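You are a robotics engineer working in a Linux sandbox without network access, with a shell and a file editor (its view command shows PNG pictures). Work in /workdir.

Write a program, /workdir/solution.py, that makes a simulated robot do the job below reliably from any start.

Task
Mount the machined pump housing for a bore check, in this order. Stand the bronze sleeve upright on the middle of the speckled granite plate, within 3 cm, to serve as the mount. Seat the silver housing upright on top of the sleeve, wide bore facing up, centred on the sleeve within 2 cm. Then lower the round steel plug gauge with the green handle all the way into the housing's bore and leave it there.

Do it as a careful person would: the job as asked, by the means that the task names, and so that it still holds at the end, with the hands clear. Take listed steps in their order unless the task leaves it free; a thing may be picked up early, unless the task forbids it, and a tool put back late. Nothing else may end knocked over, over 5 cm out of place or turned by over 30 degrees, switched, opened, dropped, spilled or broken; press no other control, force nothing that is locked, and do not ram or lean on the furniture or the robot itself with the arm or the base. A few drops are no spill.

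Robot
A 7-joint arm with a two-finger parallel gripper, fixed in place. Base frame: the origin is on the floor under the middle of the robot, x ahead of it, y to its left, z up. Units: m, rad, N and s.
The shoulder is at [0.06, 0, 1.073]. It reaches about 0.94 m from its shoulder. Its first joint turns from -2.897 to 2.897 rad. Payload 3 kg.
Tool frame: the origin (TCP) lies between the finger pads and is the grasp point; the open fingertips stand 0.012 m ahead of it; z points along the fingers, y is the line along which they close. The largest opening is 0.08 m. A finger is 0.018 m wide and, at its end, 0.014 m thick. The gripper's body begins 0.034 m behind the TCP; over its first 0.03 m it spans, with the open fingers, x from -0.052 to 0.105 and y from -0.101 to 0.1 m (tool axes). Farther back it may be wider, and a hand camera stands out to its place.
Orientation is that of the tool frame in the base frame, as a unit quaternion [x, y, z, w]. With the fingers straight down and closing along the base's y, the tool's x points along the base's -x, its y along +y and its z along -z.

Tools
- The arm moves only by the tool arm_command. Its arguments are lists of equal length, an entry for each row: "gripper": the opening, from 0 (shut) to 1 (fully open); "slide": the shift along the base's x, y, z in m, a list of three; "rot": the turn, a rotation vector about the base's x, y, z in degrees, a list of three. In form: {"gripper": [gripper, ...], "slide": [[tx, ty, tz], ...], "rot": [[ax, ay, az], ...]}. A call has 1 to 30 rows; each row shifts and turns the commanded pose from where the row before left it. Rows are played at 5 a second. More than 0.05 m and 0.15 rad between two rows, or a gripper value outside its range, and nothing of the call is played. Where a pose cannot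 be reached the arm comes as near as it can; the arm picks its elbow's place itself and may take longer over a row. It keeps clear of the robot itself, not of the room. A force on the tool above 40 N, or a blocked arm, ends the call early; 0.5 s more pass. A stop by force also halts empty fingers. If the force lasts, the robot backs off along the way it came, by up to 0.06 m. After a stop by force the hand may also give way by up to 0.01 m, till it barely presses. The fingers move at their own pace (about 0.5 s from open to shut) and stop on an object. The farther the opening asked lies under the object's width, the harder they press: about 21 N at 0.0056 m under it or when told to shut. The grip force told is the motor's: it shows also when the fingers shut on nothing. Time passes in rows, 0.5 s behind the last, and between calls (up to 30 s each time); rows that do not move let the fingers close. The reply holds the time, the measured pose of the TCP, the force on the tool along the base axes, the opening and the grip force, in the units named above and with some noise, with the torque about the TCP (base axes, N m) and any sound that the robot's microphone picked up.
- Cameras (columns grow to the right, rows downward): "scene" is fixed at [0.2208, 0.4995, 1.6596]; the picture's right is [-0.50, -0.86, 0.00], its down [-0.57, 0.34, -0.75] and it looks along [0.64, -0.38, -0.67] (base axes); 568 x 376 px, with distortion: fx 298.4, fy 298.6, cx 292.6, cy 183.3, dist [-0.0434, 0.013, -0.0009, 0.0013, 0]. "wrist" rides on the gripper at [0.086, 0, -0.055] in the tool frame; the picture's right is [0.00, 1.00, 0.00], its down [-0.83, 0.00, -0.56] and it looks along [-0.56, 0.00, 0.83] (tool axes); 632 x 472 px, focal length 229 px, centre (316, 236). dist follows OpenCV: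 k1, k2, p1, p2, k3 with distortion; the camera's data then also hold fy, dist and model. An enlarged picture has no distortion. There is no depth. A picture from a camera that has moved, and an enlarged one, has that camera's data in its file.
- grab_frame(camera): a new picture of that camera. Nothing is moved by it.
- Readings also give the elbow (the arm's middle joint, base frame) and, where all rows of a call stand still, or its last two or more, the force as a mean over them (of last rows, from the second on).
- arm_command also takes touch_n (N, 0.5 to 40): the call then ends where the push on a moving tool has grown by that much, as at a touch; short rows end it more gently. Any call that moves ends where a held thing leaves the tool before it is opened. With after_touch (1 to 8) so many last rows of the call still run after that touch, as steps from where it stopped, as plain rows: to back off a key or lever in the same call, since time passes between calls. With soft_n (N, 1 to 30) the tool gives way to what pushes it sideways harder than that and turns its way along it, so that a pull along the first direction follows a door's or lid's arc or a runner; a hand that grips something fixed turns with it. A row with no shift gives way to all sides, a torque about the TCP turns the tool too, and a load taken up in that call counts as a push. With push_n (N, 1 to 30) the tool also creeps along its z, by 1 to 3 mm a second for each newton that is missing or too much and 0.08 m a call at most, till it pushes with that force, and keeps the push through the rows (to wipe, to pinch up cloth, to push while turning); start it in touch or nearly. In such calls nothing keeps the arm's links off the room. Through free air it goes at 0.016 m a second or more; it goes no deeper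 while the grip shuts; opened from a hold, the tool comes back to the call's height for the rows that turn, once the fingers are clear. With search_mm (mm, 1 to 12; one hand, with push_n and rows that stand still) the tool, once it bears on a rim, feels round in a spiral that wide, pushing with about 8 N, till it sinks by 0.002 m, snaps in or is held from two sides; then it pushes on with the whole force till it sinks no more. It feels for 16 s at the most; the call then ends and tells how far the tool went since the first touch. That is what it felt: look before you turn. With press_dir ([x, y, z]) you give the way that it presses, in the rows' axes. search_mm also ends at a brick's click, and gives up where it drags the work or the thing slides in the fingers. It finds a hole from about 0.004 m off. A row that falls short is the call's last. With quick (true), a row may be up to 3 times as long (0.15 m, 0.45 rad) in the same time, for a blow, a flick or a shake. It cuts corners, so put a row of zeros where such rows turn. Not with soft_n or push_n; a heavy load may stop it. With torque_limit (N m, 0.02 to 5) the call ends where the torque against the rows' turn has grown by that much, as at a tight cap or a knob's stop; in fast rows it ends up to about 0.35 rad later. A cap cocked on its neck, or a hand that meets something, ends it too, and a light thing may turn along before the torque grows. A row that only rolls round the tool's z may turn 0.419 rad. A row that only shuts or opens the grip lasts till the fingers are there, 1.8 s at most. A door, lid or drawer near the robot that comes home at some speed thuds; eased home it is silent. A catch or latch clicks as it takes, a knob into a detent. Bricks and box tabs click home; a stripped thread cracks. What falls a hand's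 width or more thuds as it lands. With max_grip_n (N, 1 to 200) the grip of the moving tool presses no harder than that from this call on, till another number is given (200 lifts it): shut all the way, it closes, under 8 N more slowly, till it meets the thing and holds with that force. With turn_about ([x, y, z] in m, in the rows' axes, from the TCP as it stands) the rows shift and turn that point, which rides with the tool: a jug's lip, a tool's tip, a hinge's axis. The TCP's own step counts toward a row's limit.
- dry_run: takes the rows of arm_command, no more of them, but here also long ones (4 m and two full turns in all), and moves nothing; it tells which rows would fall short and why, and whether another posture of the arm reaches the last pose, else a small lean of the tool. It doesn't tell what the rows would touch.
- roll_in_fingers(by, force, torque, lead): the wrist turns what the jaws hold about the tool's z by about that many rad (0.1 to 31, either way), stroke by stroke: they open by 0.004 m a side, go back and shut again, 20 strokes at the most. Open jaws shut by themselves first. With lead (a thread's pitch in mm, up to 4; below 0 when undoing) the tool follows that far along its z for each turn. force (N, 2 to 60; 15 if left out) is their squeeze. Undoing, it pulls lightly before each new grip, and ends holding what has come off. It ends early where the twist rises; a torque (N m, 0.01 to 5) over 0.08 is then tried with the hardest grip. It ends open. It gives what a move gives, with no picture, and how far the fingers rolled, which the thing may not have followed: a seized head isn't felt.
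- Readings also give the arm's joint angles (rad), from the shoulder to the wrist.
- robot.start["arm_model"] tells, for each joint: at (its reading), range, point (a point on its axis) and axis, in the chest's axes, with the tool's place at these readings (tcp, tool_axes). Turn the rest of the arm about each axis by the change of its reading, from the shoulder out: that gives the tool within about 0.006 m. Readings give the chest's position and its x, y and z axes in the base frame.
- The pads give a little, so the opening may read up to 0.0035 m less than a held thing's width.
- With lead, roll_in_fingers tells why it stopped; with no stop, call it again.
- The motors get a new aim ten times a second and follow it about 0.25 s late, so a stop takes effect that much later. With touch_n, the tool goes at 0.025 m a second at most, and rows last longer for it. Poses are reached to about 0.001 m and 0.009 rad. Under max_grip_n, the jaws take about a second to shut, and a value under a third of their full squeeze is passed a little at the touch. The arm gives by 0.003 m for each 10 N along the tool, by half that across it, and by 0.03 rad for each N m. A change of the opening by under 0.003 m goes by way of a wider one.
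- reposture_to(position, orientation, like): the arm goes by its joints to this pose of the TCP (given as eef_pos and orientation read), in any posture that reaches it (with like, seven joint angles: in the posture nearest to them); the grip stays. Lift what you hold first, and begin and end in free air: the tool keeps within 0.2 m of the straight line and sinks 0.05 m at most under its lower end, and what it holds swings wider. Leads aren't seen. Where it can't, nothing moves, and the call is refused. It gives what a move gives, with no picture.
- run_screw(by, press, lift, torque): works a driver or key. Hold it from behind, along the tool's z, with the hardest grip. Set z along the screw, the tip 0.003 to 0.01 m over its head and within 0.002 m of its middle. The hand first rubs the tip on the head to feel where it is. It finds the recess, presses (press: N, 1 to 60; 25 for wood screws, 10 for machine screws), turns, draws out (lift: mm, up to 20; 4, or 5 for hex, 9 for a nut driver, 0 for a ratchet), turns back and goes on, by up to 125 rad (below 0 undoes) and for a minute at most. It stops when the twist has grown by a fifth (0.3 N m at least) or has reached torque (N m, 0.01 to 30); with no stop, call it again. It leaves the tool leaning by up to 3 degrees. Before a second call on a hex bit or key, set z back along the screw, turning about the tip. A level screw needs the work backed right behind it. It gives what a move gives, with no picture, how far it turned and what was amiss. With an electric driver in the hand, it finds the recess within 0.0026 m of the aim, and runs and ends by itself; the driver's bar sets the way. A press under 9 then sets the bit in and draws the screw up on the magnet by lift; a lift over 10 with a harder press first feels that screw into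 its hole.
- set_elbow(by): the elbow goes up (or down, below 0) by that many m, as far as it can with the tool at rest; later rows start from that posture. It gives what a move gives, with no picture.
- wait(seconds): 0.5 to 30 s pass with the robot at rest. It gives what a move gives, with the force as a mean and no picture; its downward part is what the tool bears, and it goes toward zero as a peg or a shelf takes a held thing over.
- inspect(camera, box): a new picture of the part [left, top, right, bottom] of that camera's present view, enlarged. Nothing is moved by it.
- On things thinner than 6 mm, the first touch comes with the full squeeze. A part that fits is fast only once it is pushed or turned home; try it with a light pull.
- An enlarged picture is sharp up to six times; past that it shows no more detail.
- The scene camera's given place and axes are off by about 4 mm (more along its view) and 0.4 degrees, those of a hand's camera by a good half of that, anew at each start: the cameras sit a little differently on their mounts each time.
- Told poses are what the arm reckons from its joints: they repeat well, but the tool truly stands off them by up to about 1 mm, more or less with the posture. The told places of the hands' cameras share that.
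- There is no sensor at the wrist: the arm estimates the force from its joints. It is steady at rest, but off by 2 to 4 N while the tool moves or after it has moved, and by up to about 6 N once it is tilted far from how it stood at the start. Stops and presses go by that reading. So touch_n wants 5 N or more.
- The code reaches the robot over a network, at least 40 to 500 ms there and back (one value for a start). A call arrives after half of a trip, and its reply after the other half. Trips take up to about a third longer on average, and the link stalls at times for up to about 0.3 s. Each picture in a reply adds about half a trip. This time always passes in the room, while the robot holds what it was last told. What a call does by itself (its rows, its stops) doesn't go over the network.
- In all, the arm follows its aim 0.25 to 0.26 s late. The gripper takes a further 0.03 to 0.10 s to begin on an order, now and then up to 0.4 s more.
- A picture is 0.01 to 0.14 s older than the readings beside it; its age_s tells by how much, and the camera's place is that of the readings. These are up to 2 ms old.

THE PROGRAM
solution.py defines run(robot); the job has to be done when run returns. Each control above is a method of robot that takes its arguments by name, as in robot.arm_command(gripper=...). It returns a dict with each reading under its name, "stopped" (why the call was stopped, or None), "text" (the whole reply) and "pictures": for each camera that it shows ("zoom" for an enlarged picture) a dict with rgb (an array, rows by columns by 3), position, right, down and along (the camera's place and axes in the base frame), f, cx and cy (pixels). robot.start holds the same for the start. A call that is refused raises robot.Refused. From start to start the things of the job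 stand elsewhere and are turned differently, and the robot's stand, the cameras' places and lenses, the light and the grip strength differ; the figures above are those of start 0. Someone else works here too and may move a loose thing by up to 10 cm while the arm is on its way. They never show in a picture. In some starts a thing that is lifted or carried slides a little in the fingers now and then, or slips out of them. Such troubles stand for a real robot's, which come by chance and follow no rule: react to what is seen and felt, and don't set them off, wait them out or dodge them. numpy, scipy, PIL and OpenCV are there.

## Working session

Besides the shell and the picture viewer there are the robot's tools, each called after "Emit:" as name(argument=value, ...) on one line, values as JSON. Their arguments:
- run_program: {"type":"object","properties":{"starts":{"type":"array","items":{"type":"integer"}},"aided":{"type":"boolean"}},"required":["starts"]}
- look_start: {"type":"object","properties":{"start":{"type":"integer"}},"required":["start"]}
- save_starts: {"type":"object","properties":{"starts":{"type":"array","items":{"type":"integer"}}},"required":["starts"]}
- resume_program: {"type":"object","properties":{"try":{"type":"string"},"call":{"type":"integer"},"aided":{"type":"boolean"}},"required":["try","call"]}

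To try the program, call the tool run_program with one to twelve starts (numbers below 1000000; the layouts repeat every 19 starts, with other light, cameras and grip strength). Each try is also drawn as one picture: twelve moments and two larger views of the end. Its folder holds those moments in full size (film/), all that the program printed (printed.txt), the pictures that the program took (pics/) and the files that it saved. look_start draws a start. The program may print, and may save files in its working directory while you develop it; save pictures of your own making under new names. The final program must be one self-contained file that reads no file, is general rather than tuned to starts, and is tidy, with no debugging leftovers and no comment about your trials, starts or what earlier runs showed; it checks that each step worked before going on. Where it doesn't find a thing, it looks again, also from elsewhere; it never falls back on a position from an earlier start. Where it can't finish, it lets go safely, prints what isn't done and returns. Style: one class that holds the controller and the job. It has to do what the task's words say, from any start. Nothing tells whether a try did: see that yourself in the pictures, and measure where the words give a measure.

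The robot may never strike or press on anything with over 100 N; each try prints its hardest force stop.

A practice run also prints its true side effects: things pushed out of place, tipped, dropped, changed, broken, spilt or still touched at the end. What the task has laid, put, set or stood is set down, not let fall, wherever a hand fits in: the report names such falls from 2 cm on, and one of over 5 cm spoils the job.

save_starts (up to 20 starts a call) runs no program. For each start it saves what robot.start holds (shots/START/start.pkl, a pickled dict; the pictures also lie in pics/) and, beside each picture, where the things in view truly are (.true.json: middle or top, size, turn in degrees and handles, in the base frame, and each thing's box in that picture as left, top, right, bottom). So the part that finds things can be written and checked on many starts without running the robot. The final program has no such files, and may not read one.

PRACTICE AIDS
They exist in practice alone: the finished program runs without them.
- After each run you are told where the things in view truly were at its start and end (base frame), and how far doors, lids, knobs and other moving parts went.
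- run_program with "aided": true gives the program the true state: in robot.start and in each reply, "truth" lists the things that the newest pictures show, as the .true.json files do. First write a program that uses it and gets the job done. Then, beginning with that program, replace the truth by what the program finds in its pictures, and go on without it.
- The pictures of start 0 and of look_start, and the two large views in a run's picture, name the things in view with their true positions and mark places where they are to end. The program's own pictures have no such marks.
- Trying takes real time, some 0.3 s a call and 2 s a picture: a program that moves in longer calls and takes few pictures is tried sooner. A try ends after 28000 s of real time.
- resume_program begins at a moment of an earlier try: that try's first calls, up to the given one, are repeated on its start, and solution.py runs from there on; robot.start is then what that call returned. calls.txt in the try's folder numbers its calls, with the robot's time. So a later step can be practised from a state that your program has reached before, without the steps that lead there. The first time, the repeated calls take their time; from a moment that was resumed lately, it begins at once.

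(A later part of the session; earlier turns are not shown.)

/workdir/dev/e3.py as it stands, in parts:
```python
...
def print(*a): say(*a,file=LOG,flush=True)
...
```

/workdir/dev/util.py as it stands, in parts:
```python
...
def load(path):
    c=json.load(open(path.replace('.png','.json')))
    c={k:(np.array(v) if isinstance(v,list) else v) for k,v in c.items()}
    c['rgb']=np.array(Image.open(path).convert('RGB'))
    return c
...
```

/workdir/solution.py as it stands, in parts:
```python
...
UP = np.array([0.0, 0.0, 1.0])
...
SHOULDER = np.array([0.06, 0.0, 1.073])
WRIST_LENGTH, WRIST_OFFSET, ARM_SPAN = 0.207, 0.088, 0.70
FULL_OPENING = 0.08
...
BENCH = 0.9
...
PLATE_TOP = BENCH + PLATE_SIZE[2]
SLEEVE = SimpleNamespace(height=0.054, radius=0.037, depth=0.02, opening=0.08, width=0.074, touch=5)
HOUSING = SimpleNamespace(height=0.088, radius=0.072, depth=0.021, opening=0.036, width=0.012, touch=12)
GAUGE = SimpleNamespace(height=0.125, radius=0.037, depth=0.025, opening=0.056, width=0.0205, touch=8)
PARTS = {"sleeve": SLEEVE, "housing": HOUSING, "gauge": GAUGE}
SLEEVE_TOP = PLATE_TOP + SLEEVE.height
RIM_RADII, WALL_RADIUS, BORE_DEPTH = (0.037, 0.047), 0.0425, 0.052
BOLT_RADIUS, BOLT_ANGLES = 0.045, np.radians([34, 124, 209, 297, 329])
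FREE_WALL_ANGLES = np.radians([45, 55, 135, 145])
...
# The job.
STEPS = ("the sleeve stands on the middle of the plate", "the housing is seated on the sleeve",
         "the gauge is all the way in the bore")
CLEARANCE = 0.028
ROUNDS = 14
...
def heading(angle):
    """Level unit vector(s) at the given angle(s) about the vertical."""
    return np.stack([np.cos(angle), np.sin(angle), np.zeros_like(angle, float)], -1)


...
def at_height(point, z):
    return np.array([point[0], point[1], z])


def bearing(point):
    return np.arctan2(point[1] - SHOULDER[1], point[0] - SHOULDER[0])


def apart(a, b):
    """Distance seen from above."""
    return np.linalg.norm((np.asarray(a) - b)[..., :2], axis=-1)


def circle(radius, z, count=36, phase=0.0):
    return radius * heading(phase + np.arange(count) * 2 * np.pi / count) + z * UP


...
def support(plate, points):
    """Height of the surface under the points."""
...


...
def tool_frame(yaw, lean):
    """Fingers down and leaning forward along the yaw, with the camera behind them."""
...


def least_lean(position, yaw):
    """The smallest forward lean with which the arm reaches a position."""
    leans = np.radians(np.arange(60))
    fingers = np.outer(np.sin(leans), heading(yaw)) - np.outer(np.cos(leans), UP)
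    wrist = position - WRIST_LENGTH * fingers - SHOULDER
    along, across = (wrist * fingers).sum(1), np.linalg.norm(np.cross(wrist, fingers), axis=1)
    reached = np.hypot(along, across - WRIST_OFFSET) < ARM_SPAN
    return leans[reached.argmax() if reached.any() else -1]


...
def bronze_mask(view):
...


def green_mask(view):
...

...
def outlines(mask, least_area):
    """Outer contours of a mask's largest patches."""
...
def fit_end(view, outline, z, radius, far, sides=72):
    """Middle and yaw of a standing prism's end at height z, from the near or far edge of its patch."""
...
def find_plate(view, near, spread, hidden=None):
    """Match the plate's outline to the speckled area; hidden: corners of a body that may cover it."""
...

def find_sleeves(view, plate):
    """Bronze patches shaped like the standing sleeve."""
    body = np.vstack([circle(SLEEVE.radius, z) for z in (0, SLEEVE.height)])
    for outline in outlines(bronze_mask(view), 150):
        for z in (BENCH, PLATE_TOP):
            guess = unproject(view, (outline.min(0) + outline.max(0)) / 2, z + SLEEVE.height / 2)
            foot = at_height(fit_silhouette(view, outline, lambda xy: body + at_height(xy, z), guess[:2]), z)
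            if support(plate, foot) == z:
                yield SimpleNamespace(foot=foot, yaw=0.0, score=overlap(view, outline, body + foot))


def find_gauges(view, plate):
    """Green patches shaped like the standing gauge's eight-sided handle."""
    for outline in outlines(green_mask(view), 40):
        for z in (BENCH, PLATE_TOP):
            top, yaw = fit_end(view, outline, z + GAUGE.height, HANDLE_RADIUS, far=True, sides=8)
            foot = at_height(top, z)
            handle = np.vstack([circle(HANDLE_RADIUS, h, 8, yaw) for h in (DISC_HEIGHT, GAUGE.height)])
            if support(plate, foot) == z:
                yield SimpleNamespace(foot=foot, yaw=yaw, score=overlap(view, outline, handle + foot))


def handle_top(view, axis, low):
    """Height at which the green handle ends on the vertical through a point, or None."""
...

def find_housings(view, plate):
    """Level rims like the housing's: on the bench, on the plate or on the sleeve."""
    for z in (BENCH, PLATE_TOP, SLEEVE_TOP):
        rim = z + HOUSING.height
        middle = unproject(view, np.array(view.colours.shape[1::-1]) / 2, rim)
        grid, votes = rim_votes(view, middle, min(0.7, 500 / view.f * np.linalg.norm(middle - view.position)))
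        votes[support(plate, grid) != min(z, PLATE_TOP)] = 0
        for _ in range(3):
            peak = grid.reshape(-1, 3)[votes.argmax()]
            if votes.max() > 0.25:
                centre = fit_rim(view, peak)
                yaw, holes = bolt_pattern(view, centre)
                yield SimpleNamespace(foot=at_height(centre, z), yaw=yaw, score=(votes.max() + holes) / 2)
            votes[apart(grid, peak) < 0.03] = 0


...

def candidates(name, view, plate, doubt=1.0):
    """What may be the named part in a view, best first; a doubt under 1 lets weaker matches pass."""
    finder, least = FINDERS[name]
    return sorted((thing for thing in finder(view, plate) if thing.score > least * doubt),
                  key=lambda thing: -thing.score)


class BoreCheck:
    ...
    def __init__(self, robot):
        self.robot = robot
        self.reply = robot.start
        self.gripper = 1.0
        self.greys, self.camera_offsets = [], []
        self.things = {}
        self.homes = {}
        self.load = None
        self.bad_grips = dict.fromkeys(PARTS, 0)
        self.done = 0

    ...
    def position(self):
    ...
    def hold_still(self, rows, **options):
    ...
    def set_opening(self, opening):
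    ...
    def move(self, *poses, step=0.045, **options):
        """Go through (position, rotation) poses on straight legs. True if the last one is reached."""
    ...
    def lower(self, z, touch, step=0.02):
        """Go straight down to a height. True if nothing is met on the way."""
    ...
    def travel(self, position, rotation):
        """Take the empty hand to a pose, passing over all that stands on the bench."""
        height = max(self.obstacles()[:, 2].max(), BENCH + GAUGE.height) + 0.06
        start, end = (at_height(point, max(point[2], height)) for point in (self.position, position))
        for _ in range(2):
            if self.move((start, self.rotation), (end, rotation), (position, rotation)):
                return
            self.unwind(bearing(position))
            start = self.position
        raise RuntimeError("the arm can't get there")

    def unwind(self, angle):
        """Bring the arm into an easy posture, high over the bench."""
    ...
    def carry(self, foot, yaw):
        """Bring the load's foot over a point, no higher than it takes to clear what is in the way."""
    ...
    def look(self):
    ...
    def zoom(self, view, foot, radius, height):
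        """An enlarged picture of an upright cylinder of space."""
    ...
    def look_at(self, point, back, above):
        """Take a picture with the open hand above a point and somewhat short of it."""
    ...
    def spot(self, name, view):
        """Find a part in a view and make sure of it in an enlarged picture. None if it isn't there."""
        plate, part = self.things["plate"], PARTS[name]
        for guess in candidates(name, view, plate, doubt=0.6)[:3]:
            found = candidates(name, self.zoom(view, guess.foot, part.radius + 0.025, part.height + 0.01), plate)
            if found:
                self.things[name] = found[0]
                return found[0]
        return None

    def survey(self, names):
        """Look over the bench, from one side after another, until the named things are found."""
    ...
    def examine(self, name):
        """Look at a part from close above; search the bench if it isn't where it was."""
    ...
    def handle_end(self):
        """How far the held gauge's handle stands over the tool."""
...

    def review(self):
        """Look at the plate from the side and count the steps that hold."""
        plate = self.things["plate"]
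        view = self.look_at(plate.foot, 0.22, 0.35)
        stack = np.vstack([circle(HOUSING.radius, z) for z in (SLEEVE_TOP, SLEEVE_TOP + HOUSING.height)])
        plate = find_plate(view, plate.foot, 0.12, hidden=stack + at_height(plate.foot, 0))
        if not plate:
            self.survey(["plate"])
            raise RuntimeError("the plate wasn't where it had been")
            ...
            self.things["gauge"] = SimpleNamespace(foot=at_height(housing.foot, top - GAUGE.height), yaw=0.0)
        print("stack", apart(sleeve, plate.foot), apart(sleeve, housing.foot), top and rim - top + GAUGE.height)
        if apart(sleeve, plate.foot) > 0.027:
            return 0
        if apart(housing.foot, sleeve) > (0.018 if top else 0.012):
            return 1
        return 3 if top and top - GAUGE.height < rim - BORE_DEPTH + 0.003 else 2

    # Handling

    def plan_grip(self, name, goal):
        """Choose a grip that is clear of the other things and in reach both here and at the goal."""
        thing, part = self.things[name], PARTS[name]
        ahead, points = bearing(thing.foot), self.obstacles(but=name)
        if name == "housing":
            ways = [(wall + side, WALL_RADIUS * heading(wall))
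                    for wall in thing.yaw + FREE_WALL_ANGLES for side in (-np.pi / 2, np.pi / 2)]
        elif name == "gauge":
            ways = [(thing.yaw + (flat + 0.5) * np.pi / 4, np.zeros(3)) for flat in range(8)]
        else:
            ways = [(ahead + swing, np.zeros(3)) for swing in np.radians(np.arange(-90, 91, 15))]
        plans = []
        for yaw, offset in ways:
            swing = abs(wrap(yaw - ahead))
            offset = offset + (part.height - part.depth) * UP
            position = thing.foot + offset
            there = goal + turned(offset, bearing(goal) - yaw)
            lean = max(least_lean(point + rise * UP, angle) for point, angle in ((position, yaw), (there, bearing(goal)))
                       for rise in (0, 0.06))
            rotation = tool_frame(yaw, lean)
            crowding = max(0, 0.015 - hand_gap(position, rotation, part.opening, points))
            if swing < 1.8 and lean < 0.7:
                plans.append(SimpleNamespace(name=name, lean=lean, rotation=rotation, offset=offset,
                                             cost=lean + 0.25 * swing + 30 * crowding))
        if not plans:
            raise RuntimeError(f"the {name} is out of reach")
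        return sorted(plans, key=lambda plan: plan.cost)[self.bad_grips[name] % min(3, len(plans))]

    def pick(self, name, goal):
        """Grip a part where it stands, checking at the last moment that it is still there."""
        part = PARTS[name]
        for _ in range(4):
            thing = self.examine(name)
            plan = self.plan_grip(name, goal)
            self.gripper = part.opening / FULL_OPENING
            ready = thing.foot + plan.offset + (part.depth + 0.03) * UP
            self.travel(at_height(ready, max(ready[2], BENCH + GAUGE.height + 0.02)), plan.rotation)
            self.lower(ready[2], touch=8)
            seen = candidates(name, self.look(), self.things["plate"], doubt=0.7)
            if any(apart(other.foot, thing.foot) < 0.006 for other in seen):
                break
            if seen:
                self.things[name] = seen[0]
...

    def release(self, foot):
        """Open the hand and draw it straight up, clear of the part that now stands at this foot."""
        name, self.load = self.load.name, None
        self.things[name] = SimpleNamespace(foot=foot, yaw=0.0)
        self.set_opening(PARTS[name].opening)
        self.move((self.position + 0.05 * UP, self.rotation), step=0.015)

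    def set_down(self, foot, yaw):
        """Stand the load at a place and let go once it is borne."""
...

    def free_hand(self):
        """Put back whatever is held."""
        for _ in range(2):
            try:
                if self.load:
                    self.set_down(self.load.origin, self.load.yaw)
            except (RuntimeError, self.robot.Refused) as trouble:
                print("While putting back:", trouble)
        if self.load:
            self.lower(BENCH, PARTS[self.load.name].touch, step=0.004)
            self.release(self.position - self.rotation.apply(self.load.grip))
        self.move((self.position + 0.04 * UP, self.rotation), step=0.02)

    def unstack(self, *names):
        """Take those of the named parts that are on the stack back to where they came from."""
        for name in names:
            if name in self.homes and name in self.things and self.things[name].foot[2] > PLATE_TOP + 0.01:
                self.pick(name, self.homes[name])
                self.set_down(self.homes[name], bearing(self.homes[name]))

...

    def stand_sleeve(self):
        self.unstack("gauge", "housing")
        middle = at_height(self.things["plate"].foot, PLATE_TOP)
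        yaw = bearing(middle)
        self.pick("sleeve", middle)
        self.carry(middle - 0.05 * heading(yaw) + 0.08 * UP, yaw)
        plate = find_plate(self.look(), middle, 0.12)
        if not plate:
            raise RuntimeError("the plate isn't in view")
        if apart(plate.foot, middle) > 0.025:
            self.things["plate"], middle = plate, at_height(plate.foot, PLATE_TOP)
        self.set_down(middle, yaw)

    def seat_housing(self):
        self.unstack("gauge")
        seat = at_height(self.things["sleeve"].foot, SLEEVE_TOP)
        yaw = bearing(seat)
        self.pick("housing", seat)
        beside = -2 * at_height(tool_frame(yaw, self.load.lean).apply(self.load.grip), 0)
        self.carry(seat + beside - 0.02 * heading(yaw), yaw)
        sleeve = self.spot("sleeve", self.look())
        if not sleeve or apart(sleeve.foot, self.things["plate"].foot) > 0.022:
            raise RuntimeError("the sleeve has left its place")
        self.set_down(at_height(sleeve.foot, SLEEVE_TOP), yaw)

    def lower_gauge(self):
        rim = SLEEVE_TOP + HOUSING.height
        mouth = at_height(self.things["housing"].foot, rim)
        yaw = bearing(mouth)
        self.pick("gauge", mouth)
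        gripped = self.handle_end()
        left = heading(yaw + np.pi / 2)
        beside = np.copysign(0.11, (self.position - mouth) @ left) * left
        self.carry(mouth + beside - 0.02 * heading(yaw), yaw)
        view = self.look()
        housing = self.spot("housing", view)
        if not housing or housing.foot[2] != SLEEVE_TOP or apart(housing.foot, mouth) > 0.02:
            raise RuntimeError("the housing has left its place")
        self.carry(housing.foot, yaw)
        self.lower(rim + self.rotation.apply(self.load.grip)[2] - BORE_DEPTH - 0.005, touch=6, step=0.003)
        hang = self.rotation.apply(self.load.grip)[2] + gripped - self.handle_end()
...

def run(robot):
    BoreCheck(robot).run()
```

View /workdir/runs/018_start43/film.png

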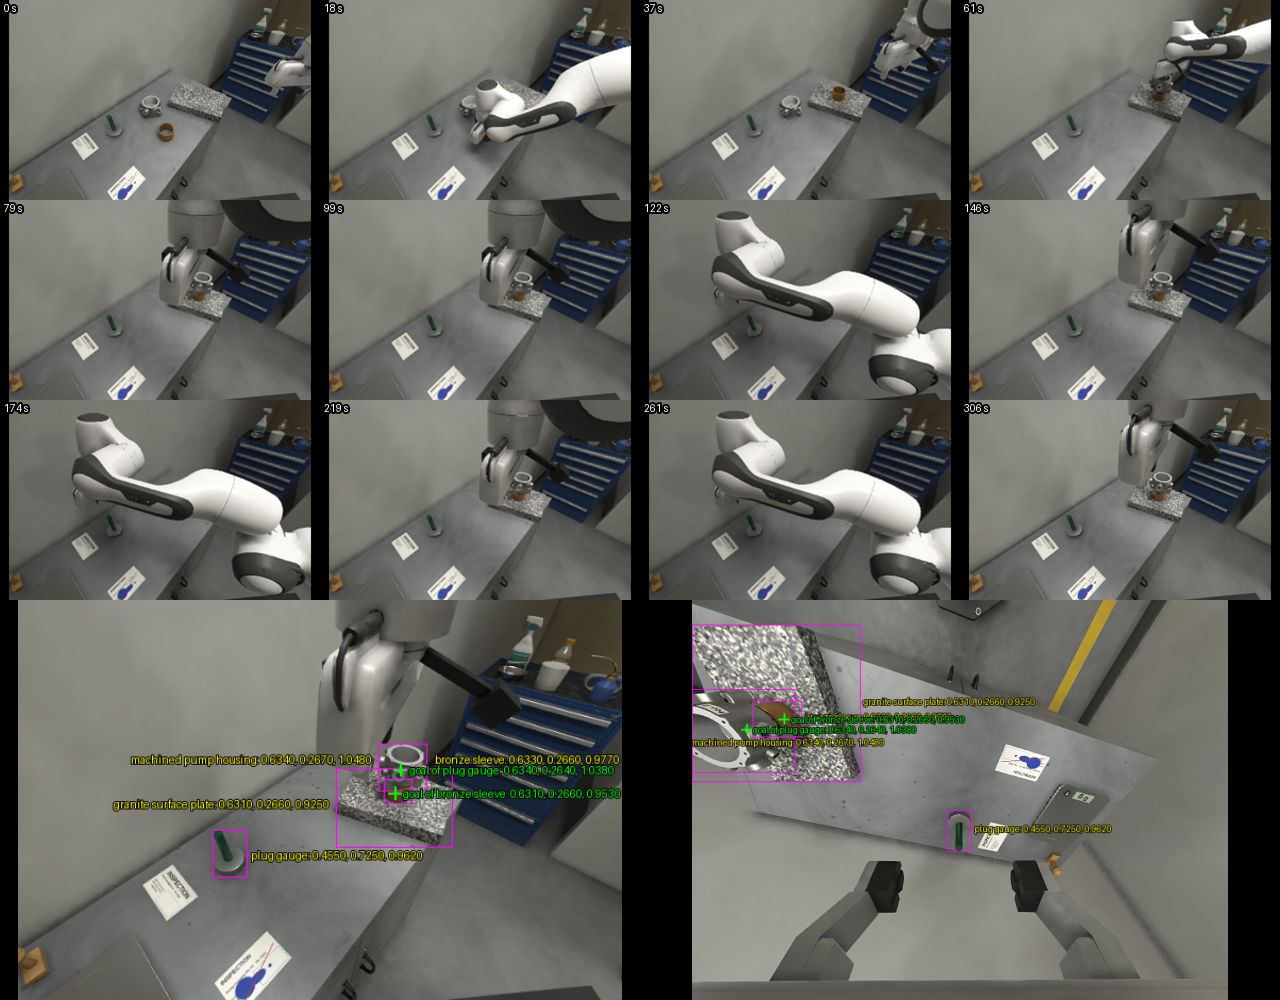

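```bash
cd /workdir && cat > dev/t43.py <<'E'
import sys; sys.path[:0]=['/workdir']
from solution import *
def stretch(position,yaw,lean):
    f=np.sin(lean)*heading(yaw)-np.cos(lean)*UP
    w=position-WRIST_LENGTH*f-SHOULDER
    return np.hypot(w@f,np.linalg.norm(np.cross(w,f))-WRIST_OFFSET)
g=np.array([.455,.725,.9]); y=bearing(g)
for dy in (0,.2,.39):
  lean=max(least_lean(g+(.1+r)*UP,y+dy) for r in (0,.06))
  print(dy,np.degrees(lean),[round(stretch(at_height(g,z),y+dy,lean),3) for z in (1.0,1.06,1.1,1.152)])
E
python3 dev/t43.py
```

```text
0 17.0 [np.float64(0.688), np.float64(0.699), np.float64(0.709), np.float64(0.726)]
0.2 18.0 [np.float64(0.686), np.float64(0.697), np.float64(0.707), np.float64(0.723)]
0.39 19.0 [np.float64(0.687), np.float64(0.698), np.float64(0.708), np.float64(0.724)]
```

```bash
cd /workdir && cat runs/018_start41/printed.txt; sed -n 44,80p runs/018_start41/calls.txt | tr '\n' ';'; ls runs/018_start41/pics/*.png | xargs -n1 basename | tr '\n' ' '; echo; cat runs/018_start39/printed.txt; ls runs/018_start41
```

```text
sleeve True 0.00541672412671876
stack 0.005055101591624449 0.0013042499017660912 None
Setback: no proper grip on the gauge
stack 0.004911603890055382 0.0011824093111698463 None
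hang 0.10089716056637908 [0.6256 0.1242 1.1859]
depth 0.006997160566379224
depth 0.05229716056637912
stack 0.004666023187881957 0.0014288472147057267 0.052653690670778186
Done: the sleeve stands on the middle of the plate
Done: the housing is seated on the sleeve
Done: the gauge is all the way in the bore
44 78.5 s arm_command;45 80.1 s arm_command;46 81.6 s arm_command;47 84.0 s arm_command;48 84.2 s grab_frame;49 84.8 s inspect;50 88.0 s arm_command;51 88.3 s grab_frame;52 88.7 s inspect;53 90.6 s arm_command;54 91.6 s arm_command;55 91.9 s grab_frame;56 93.0 s arm_command;57 96.1 s arm_command;58 97.4 s arm_command;59 99.2 s arm_command;60 100.9 s arm_command;61 102.3 s arm_command;62 105.6 s arm_command;63 105.9 s grab_frame;64 106.4 s inspect;65 109.5 s arm_command;66 109.8 s grab_frame;67 110.2 s inspect;68 112.0 s arm_command;69 112.2 s grab_frame;70 112.6 s inspect;71 115.7 s arm_command;72 116.7 s arm_command;73 117.0 s grab_frame;74 118.1 s arm_command;75 121.1 s arm_command;76 122.6 s arm_command;77 122.9 s grab_frame;78 127.0 s arm_command;79 127.3 s grab_frame;80 128.2 s inspect;000_scene.png 000_wrist.png 002_wrist.png 005_wrist.png 006_zoom.png 007_zoom.png 010_wrist.png 011_zoom.png 013_wrist.png 014_zoom.png 018_wrist.png 026_wrist.png 035_wrist.png 036_zoom.png 039_wrist.png 040_zoom.png 043_wrist.png 051_wrist.png 052_zoom.png 061_wrist.png 062_zoom.png 064_wrist.png 065_zoom.png 069_wrist.png 079_wrist.png 080_zoom.png 083_wrist.png 084_zoom.png 086_wrist.png 087_zoom.png 091_wrist.png 096_wrist.png 098_wrist.png 099_zoom.png 104_wrist.png 110_wrist.png 111_zoom.png 
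sleeve True 0.010127553639404863
stack 0.012654774906234909 0.0010389052395587102 None
hang 0.0999089652657233 [ 0.7773 -0.2009  1.1918]
depth 0.00010896526572334864
depth 0.005008965265723253
depth 0.006708965265723288
depth 0.049908965265723415
stack 0.012954391560491904 0.001492521989216815 0.052432306687510755
Done: the sleeve stands on the middle of the plate
Done: the housing is seated on the sleeve
Done: the gauge is all the way in the bore
calls.txt
film
film.png
pics
printed.txt
solution.py
```

View /workdir/runs/018_start41/film.png

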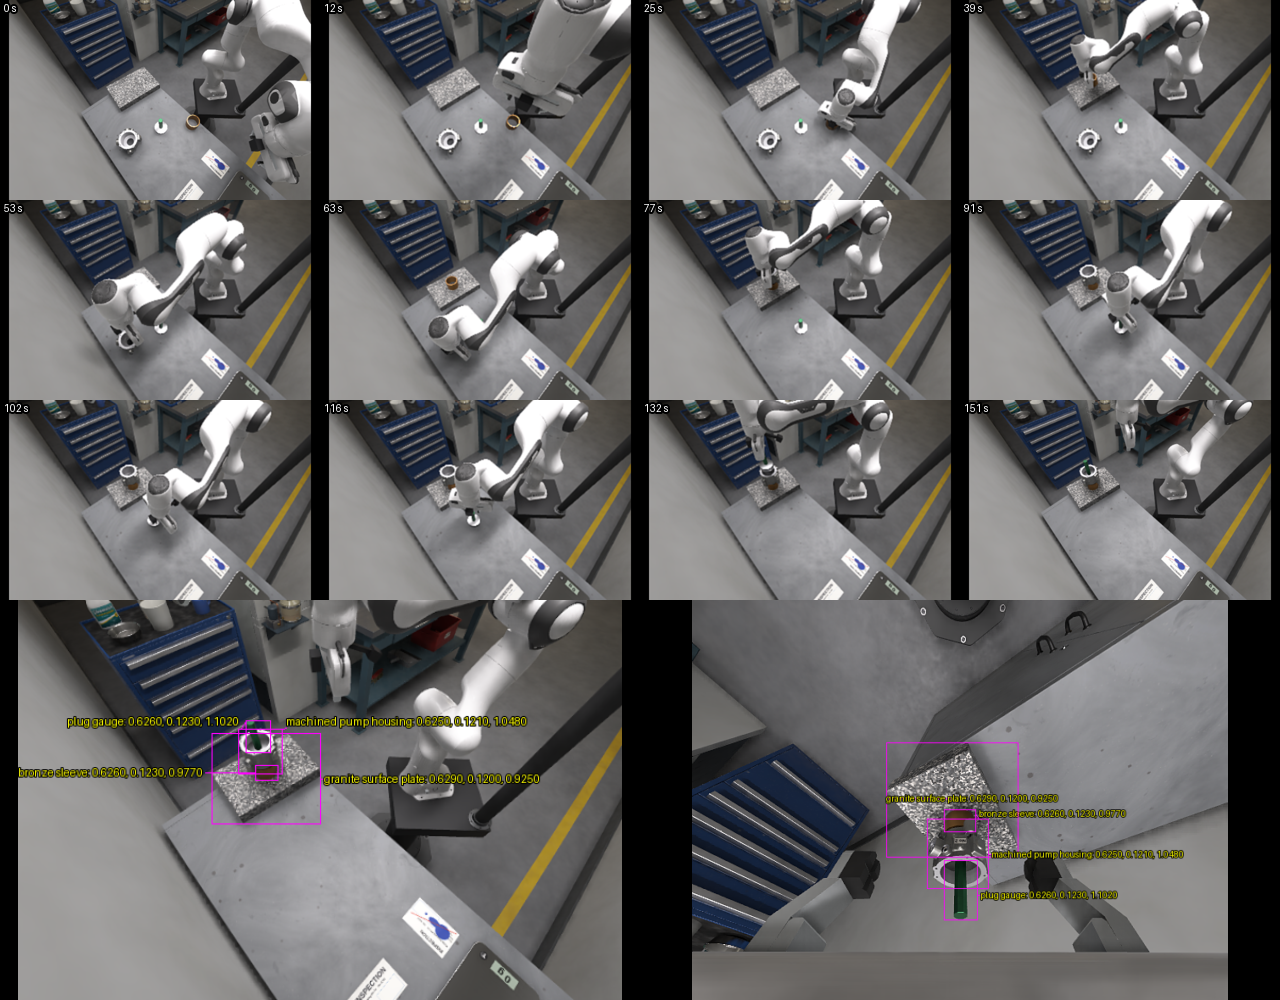

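```bash
cd /workdir && cat > dev/t41.py <<'E'
import sys; sys.path[:0]=['/workdir','/workdir/dev']
from solution import *
from util import load,sheet
def V(path):
    c=load(path); rgb=c['rgb'].astype(np.float32)+8
    return SimpleNamespace(position=c['position'],f=c['f'],axes=np.array([c['right'],c['down'],c['along']]),centre=np.array([c['cx'],c['cy']])-.5,colours=rgb/np.median(rgb[:290],(0,1)))
if __name__=='__main__':
  plate=SimpleNamespace(foot=np.array([.629,.12,.9]),yaw=0)
  for n in ('064','069','083','086','091'):
    v=V(f'runs/018_start41/pics/{n}_wrist.png')
    print(n,[(t.foot.round(3),round(t.score,2)) for t in candidates('gauge',v,plate)])
E
python3 dev/t41.py
```

```text
064 [(array([0.43, 0.39, 0.9 ]), np.float64(0.9))]
069 [(array([0.43, 0.39, 0.9 ]), np.float64(0.94))]
083 [(array([0.47, 0.34, 0.9 ]), np.float64(0.9))]
086 [(array([0.47, 0.34, 0.9 ]), np.float64(0.89))]
091 [(array([0.48, 0.34, 0.9 ]), np.float64(0.94))]
```

```bash
cd /workdir && cp solution.py dev/sol_v018.py && cat > dev/edit1.py <<'E'
s=open('/workdir/solution.py').read()
def rep(a,b,n=1):
    global s
    assert s.count(a)==n,(a,s.count(a))
    s=s.replace(a,b)
rep('''def least_lean(position, yaw):
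    """The smallest forward lean with which the arm reaches a position."""
    leans = np.radians(np.arange(60))
    fingers = np.outer(np.sin(leans), heading(yaw)) - np.outer(np.cos(leans), UP)
    wrist = position - WRIST_LENGTH * fingers - SHOULDER
    along, across = (wrist * fingers).sum(1), np.linalg.norm(np.cross(wrist, fingers), axis=1)
    reached = np.hypot(along, across - WRIST_OFFSET) < ARM_SPAN
    return leans[reached.argmax() if reached.any() else -1]
''','''def in_reach(position, fingers):
    """Whether the arm can hold the tool at a position with its fingers along a direction."""
    wrist = position - WRIST_LENGTH * fingers - SHOULDER
    along, across = (wrist * fingers).sum(-1), np.linalg.norm(np.cross(wrist, fingers), axis=-1)
    return np.hypot(along, across - WRIST_OFFSET) < ARM_SPAN


def least_lean(position, yaw):
    """The smallest forward lean with which the arm reaches a position."""
    leans = np.radians(np.arange(60))
    reached = in_reach(position, np.outer(np.sin(leans), heading(yaw)) - np.outer(np.cos(leans), UP))
    return leans[reached.argmax() if reached.any() else -1]


def drawn_in(position, rotation):
    """A pose moved toward the shoulder as far as it takes to be in reach."""
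    nearer = position - np.outer(np.arange(0, 0.3, 0.005), heading(bearing(position)))
    return nearer[in_reach(nearer, rotation.apply(UP)).argmax()], rotation
''')
rep('''        start, end = (at_height(point, max(point[2], height)) for point in (self.position, position))
        for _ in range(2):
            if self.move((start, self.rotation), (end, rotation), (position, rotation)):
                return
            self.unwind(bearing(position))
            start = self.position
''','''        for _ in range(2):
            above = [drawn_in(at_height(point, max(point[2], height)), frame)
                     for point, frame in ((self.position, self.rotation), (position, rotation))]
            if self.move(*above, (position, rotation)):
                return
            self.unwind(bearing(position))
''')
# finders get all that is known
rep('''def find_sleeves(view, plate):''','''def find_sleeves(view, things):''')
rep('''            if support(plate, foot) == z:
                yield SimpleNamespace(foot=foot, yaw=0.0,''','''            if support(things["plate"], foot) == z:
                yield SimpleNamespace(foot=foot, yaw=0.0,''')
rep('''def find_gauges(view, plate):
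    """Green patches shaped like the standing gauge's eight-sided handle."""
    for outline in outlines(green_mask(view), 40):
        for z in (BENCH, PLATE_TOP):
''','''def find_gauges(view, things):
    """Green patches shaped like the standing gauge's eight-sided handle."""
    levels = {BENCH, PLATE_TOP, things["gauge"].foot[2] if "gauge" in things else BENCH}
    for outline in outlines(green_mask(view), 40):
        for z in levels:
''')
rep('''            if support(plate, foot) == z:
                yield SimpleNamespace(foot=foot, yaw=yaw,''','''            if support(things["plate"], foot) == min(z, PLATE_TOP):
                yield SimpleNamespace(foot=foot, yaw=yaw,''')
rep('def find_housings(view, plate):','def find_housings(view, things):')
rep('votes[support(plate, grid)','votes[support(things["plate"], grid)')
rep('def candidates(name, view, plate, doubt=1.0):','def candidates(name, view, things, doubt=1.0):')
rep('finder(view, plate) if','finder(view, things) if')
rep('''        plate, part = self.things["plate"], PARTS[name]
        for guess in candidates(name, view, plate, doubt=0.6)[:3]:
            found = candidates(name, self.zoom(view, guess.foot, part.radius + 0.025, part.height + 0.01), plate)
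''','''        part = PARTS[name]
        for guess in candidates(name, view, self.things, doubt=0.6)[:3]:
            enlarged = self.zoom(view, guess.foot, part.radius + 0.025, part.height + 0.01)
            found = candidates(name, enlarged, self.things)
''')
a=s.index('    def review(self):'); b=s.index('    # Handling')
s=s[:a]+'''    def check_plate(self, view):
        """Find the plate again round what may stand on it, and note its new place if it has moved."""
        known = self.things["plate"]
        stack = np.vstack([circle(HOUSING.radius, z) for z in (SLEEVE_TOP, RIM_TOP)]) + at_height(known.foot, 0)
        plate = find_plate(view, known.foot, 0.12, hidden=stack)
        if not plate:
            del self.things["plate"]
            raise RuntimeError("the plate isn't where it was")
        if apart(plate.foot, known.foot) > 0.022:
            self.things["plate"] = plate
        return at_height(self.things["plate"].foot, PLATE_TOP)

    def review(self):
        """Look at the plate from the side and count the steps that hold."""
        view = self.look_at(self.things["plate"].foot, 0.22, 0.35)
        middle = self.check_plate(view)
        view = self.zoom(view, middle, 0.085, 0.26)
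        bronze = outlines(bronze_mask(view), 400)
        if not bronze:
            return 0
        mount, _ = fit_end(view, bronze[0], PLATE_TOP, SLEEVE.radius, far=False)
        seated = [thing for thing in candidates("housing", view, self.things) if thing.foot[2] == SLEEVE_TOP]
        if not seated and not any(apart(thing.foot, mount) < 0.01 for thing in candidates("sleeve", view, self.things)):
            return 0
        self.things["sleeve"] = SimpleNamespace(foot=mount, yaw=0.0)
        if not seated:
            return int(apart(mount, middle) < 0.018)
        housing = self.things["housing"] = seated[0]
        top = handle_top(view, housing.foot, RIM_TOP + 0.02) if "gauge" in self.homes else None
        if top:
            self.things["gauge"] = SimpleNamespace(foot=at_height(housing.foot, top - GAUGE.height), yaw=0.0)
        if apart(mount, middle) > 0.026:
            return 0
        if apart(housing.foot, mount) > (0.018 if top else 0.012):
            return 1
        return 3 if top and top - GAUGE.height < BORE_FLOOR + 0.003 else 2

'''+s[b:]
rep('''RIM_RADII, WALL_RADIUS, BORE_DEPTH = (0.037, 0.047), 0.0425, 0.052
''','''RIM_TOP = SLEEVE_TOP + HOUSING.height
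BORE_FLOOR = RIM_TOP - 0.052
RIM_RADII, WALL_RADIUS = (0.037, 0.047), 0.0425
''')
rep('''            lean = max(least_lean(point + rise * UP, angle) for point, angle in ((position, yaw), (there, bearing(goal)))
                       for rise in (0, 0.06))
''','''            lean = max(least_lean(position + 0.06 * UP, yaw), least_lean(there + 0.06 * UP, bearing(goal)))
''')
rep('''                plans.append(SimpleNamespace(name=name, lean=lean, rotation=rotation, offset=offset,
                                             cost=lean + 0.25 * swing + 30 * crowding))''',
'''                plans.append(SimpleNamespace(name=name, origin=thing.foot, offset=offset, yaw=yaw, lean=lean,
                                             rotation=rotation, cost=lean + 0.25 * swing + 30 * crowding))''')
rep('''[self.bad_grips[name] % min(3, len(plans))]''','''[self.misses[name] % min(3, len(plans))]''')
rep('''self.bad_grips = dict.fromkeys(PARTS, 0)''','''self.misses = dict.fromkeys(PARTS, 0)''')
a=s.index('    def pick(self'); b=s.index('    def release(self')
s=s[:a]+'''    def approach(self, name, goal):
        """Bring the open fingers just over a part that is seen to be still there. Gives the grip's plan."""
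        part = PARTS[name]
        for _ in range(4):
            thing = self.examine(name)
            plan = self.plan_grip(name, goal)
            self.gripper = part.opening / FULL_OPENING
            ready = thing.foot + plan.offset + (part.depth + 0.03) * UP
            self.travel(at_height(ready, max(ready[2], BENCH + GAUGE.height + 0.02)), plan.rotation)
            self.lower(ready[2], touch=8)
            seen = candidates(name, self.look(), self.things, doubt=0.7)
            if any(apart(other.foot, thing.foot) < 0.006 for other in seen):
                self.move((ready, plan.rotation))
                return plan
            if seen:
                self.things[name] = seen[0]
        raise RuntimeError(f"the {name} doesn't stay in place")

    def pick(self, name, goal):
        """Grip a part where it stands. After a miss, the next best grip is taken."""
        part = PARTS[name]
        try:
            plan = self.approach(name, goal)
            self.lower((plan.origin + plan.offset)[2], touch=7)
            if self.position[2] > plan.origin[2] + part.height - 0.012:
                raise RuntimeError(f"the fingers don't get down round the {name}")
            self.set_opening(0)
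            if abs(self.reply["opening"] - part.width) > 0.004:
                self.set_opening(part.opening)
                raise RuntimeError(f"no proper grip on the {name}")
        except RuntimeError:
            self.misses[name] += 1
            raise
        plan.width = self.reply["opening"]
        plan.grip = plan.rotation.inv().apply(at_height(plan.offset, self.position[2] - plan.origin[2]))
        self.homes.setdefault(name, plan.origin)
        self.load = plan

'''+s[b:]
a=s.index('    def free_hand(self'); b=s.index('    def unstack(self')
s=s[:a]+'''    def put_back(self):
        origin = self.load.origin
        place = origin if origin[2] <= PLATE_TOP else self.homes[self.load.name]
        self.set_down(place, self.load.yaw + bearing(place) - bearing(origin))

    def let_go(self):
        """Stand the load on whatever is beneath it."""
        self.lower(BENCH, PARTS[self.load.name].touch, step=0.004)
        self.release(self.position - self.rotation.apply(self.load.grip))

    def free_hand(self):
        """Get rid of any load without dropping it, and draw the fingers up."""
        for way in (self.put_back, self.put_back, self.let_go):
            try:
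                if self.load:
                    way()
            except self.setbacks as setback:
                print("Setback while freeing the hand:", setback)
        self.move((self.position + 0.04 * UP, self.rotation), step=0.02)

'''+s[b:]
rep('''        self.reply = robot.start
''','''        self.reply = robot.start
        self.setbacks = (RuntimeError, ValueError, cv2.error, robot.Refused)
''')
a=s.index('    def stand_sleeve(self'); b=s.index('def run(robot)')
s=s[:a]+'''    def stand_sleeve(self):
        self.unstack("gauge", "housing")
        middle = at_height(self.things["plate"].foot, PLATE_TOP)
        yaw = bearing(middle)
        self.pick("sleeve", middle)
        self.carry(middle - 0.05 * heading(yaw) + 0.08 * UP, yaw)
        self.set_down(self.check_plate(self.look()), yaw)

    def seat_housing(self):
        self.unstack("gauge")
        seat = at_height(self.things["sleeve"].foot, SLEEVE_TOP)
        yaw = bearing(seat)
        self.pick("housing", seat)
        beside = -2 * at_height(tool_frame(yaw, self.load.lean).apply(self.load.grip), 0)
        self.carry(seat + beside - 0.02 * heading(yaw), yaw)
        sleeve = self.spot("sleeve", self.look())
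        if not sleeve or apart(sleeve.foot, self.things["plate"].foot) > 0.022:
            raise RuntimeError("the sleeve has left its place")
        self.set_down(at_height(sleeve.foot, SLEEVE_TOP), yaw)

    def lower_gauge(self):
        mouth = at_height(self.things["housing"].foot, RIM_TOP)
        yaw = bearing(mouth)
        self.pick("gauge", mouth)
        gripped = self.handle_end()
        left = heading(yaw + np.pi / 2)
        beside = np.copysign(0.11, (self.position - mouth) @ left) * left
        self.carry(mouth + beside - 0.02 * heading(yaw), yaw)
        housing = self.spot("housing", self.look())
        if not housing or housing.foot[2] != SLEEVE_TOP or apart(housing.foot, mouth) > 0.02:
            raise RuntimeError("the housing has left its place")
        self.carry(housing.foot, yaw)
        hang = self.rotation.apply(self.load.grip)[2]
        self.lower(BORE_FLOOR + hang - 0.005, touch=6, step=0.003)
        hang += gripped - self.handle_end()
        for _ in range(7):
            foot = self.position[2] - hang
            print("depth", RIM_TOP - foot)
            if foot < BORE_FLOOR + 0.003:
                self.release(at_height(housing.foot, BORE_FLOOR))
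                return
            self.hold_still(5, push_n=10, search_mm=5 if foot > RIM_TOP - 0.004 else 2, press_dir=[0, 0, -1])
        raise RuntimeError("the gauge doesn't go in")

    def run(self):
        steps = (self.stand_sleeve, self.seat_housing, self.lower_gauge)
        for rounds_left in reversed(range(ROUNDS)):
            try:
                if "plate" not in self.things:
                    self.survey(["plate", *(name for name in PARTS if name not in self.things)])
                self.done = self.review() if self.homes else 0
                if self.done == len(steps) or not rounds_left:
                    break
                steps[self.done]()
            except self.setbacks as setback:
                print("Setback:", setback, self.position)
                self.free_hand()
        for number, outcome in enumerate(OUTCOMES):
            print("Done:" if number < self.done else "NOT done:", outcome)


'''+s[b:]
rep('''STEPS = ("the sleeve stands on the middle of the plate", "the housing is seated on the sleeve",
         "the gauge is all the way in the bore")''','''OUTCOMES = ("the sleeve stands on the middle of the plate", "the housing is seated on the sleeve",
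            "the gauge is all the way in the bore")''')
open('/workdir/solution.py','w').write(s)
E
python3 dev/edit1.py && python3 -m pyflakes solution.py 2>&1 | head; grep -n 'things\["plate"\]' solution.py; python3 -c "import solution"; awk 'length>120' solution.py
```

```text
python3.13: No module named pyflakes
287:            if support(things["plate"], foot) == z:
299:            if support(things["plate"], foot) == min(z, PLATE_TOP):
365:        votes[support(things["plate"], grid) != min(z, PLATE_TOP)] = 0
560:                    self.things["plate"] = plate
593:        known = self.things["plate"]
597:            del self.things["plate"]
600:            self.things["plate"] = plate
601:        return at_height(self.things["plate"].foot, PLATE_TOP)
605:        view = self.look_at(self.things["plate"].foot, 0.22, 0.35)
742:        middle = at_height(self.things["plate"].foot, PLATE_TOP)
756:        if not sleeve or apart(sleeve.foot, self.things["plate"].foot) > 0.022:
```

```bash
cd /workdir && cat > dev/edit2.py <<'E'
s=open('/workdir/solution.py').read()
def rep(a,b,n=1):
    global s
    assert s.count(a)==n,(a,s.count(a))
    s=s.replace(a,b)
rep('''    def check_plate(self, view):
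        """Find the plate again round what may stand on it, and note its new place if it has moved."""
        known = self.things["plate"]
        stack = np.vstack([circle(HOUSING.radius, z) for z in (SLEEVE_TOP, RIM_TOP)]) + at_height(known.foot, 0)
        plate = find_plate(view, known.foot, 0.12, hidden=stack)
''','''    def check_plate(self, view, hidden=None):
        """The middle of the plate's top; the plate is found again in case it has been moved."""
        known = self.things["plate"]
        plate = find_plate(view, known.foot, 0.12, hidden)
''')
rep('''        view = self.look_at(self.things["plate"].foot, 0.22, 0.35)
        middle = self.check_plate(view)
''','''        foot = self.things["plate"].foot
        view = self.look_at(foot, 0.22, 0.35)
        stack = np.vstack([circle(HOUSING.radius, z - BENCH) for z in (SLEEVE_TOP, RIM_TOP)]) + foot
        middle = self.check_plate(view, hidden=stack)
''')
open('/workdir/solution.py','w').write(s)
E
python3 dev/edit2.py && python3 -c "import solution" && python3 -c "
for s in range(50,70): print(s,s%19,end='; ')"
```

```text
50 12; 51 13; 52 14; 53 15; 54 16; 55 17; 56 18; 57 0; 58 1; 59 2; 60 3; 61 4; 62 5; 63 6; 64 7; 65 8; 66 9; 67 10; 68 11; 69 12; 
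```

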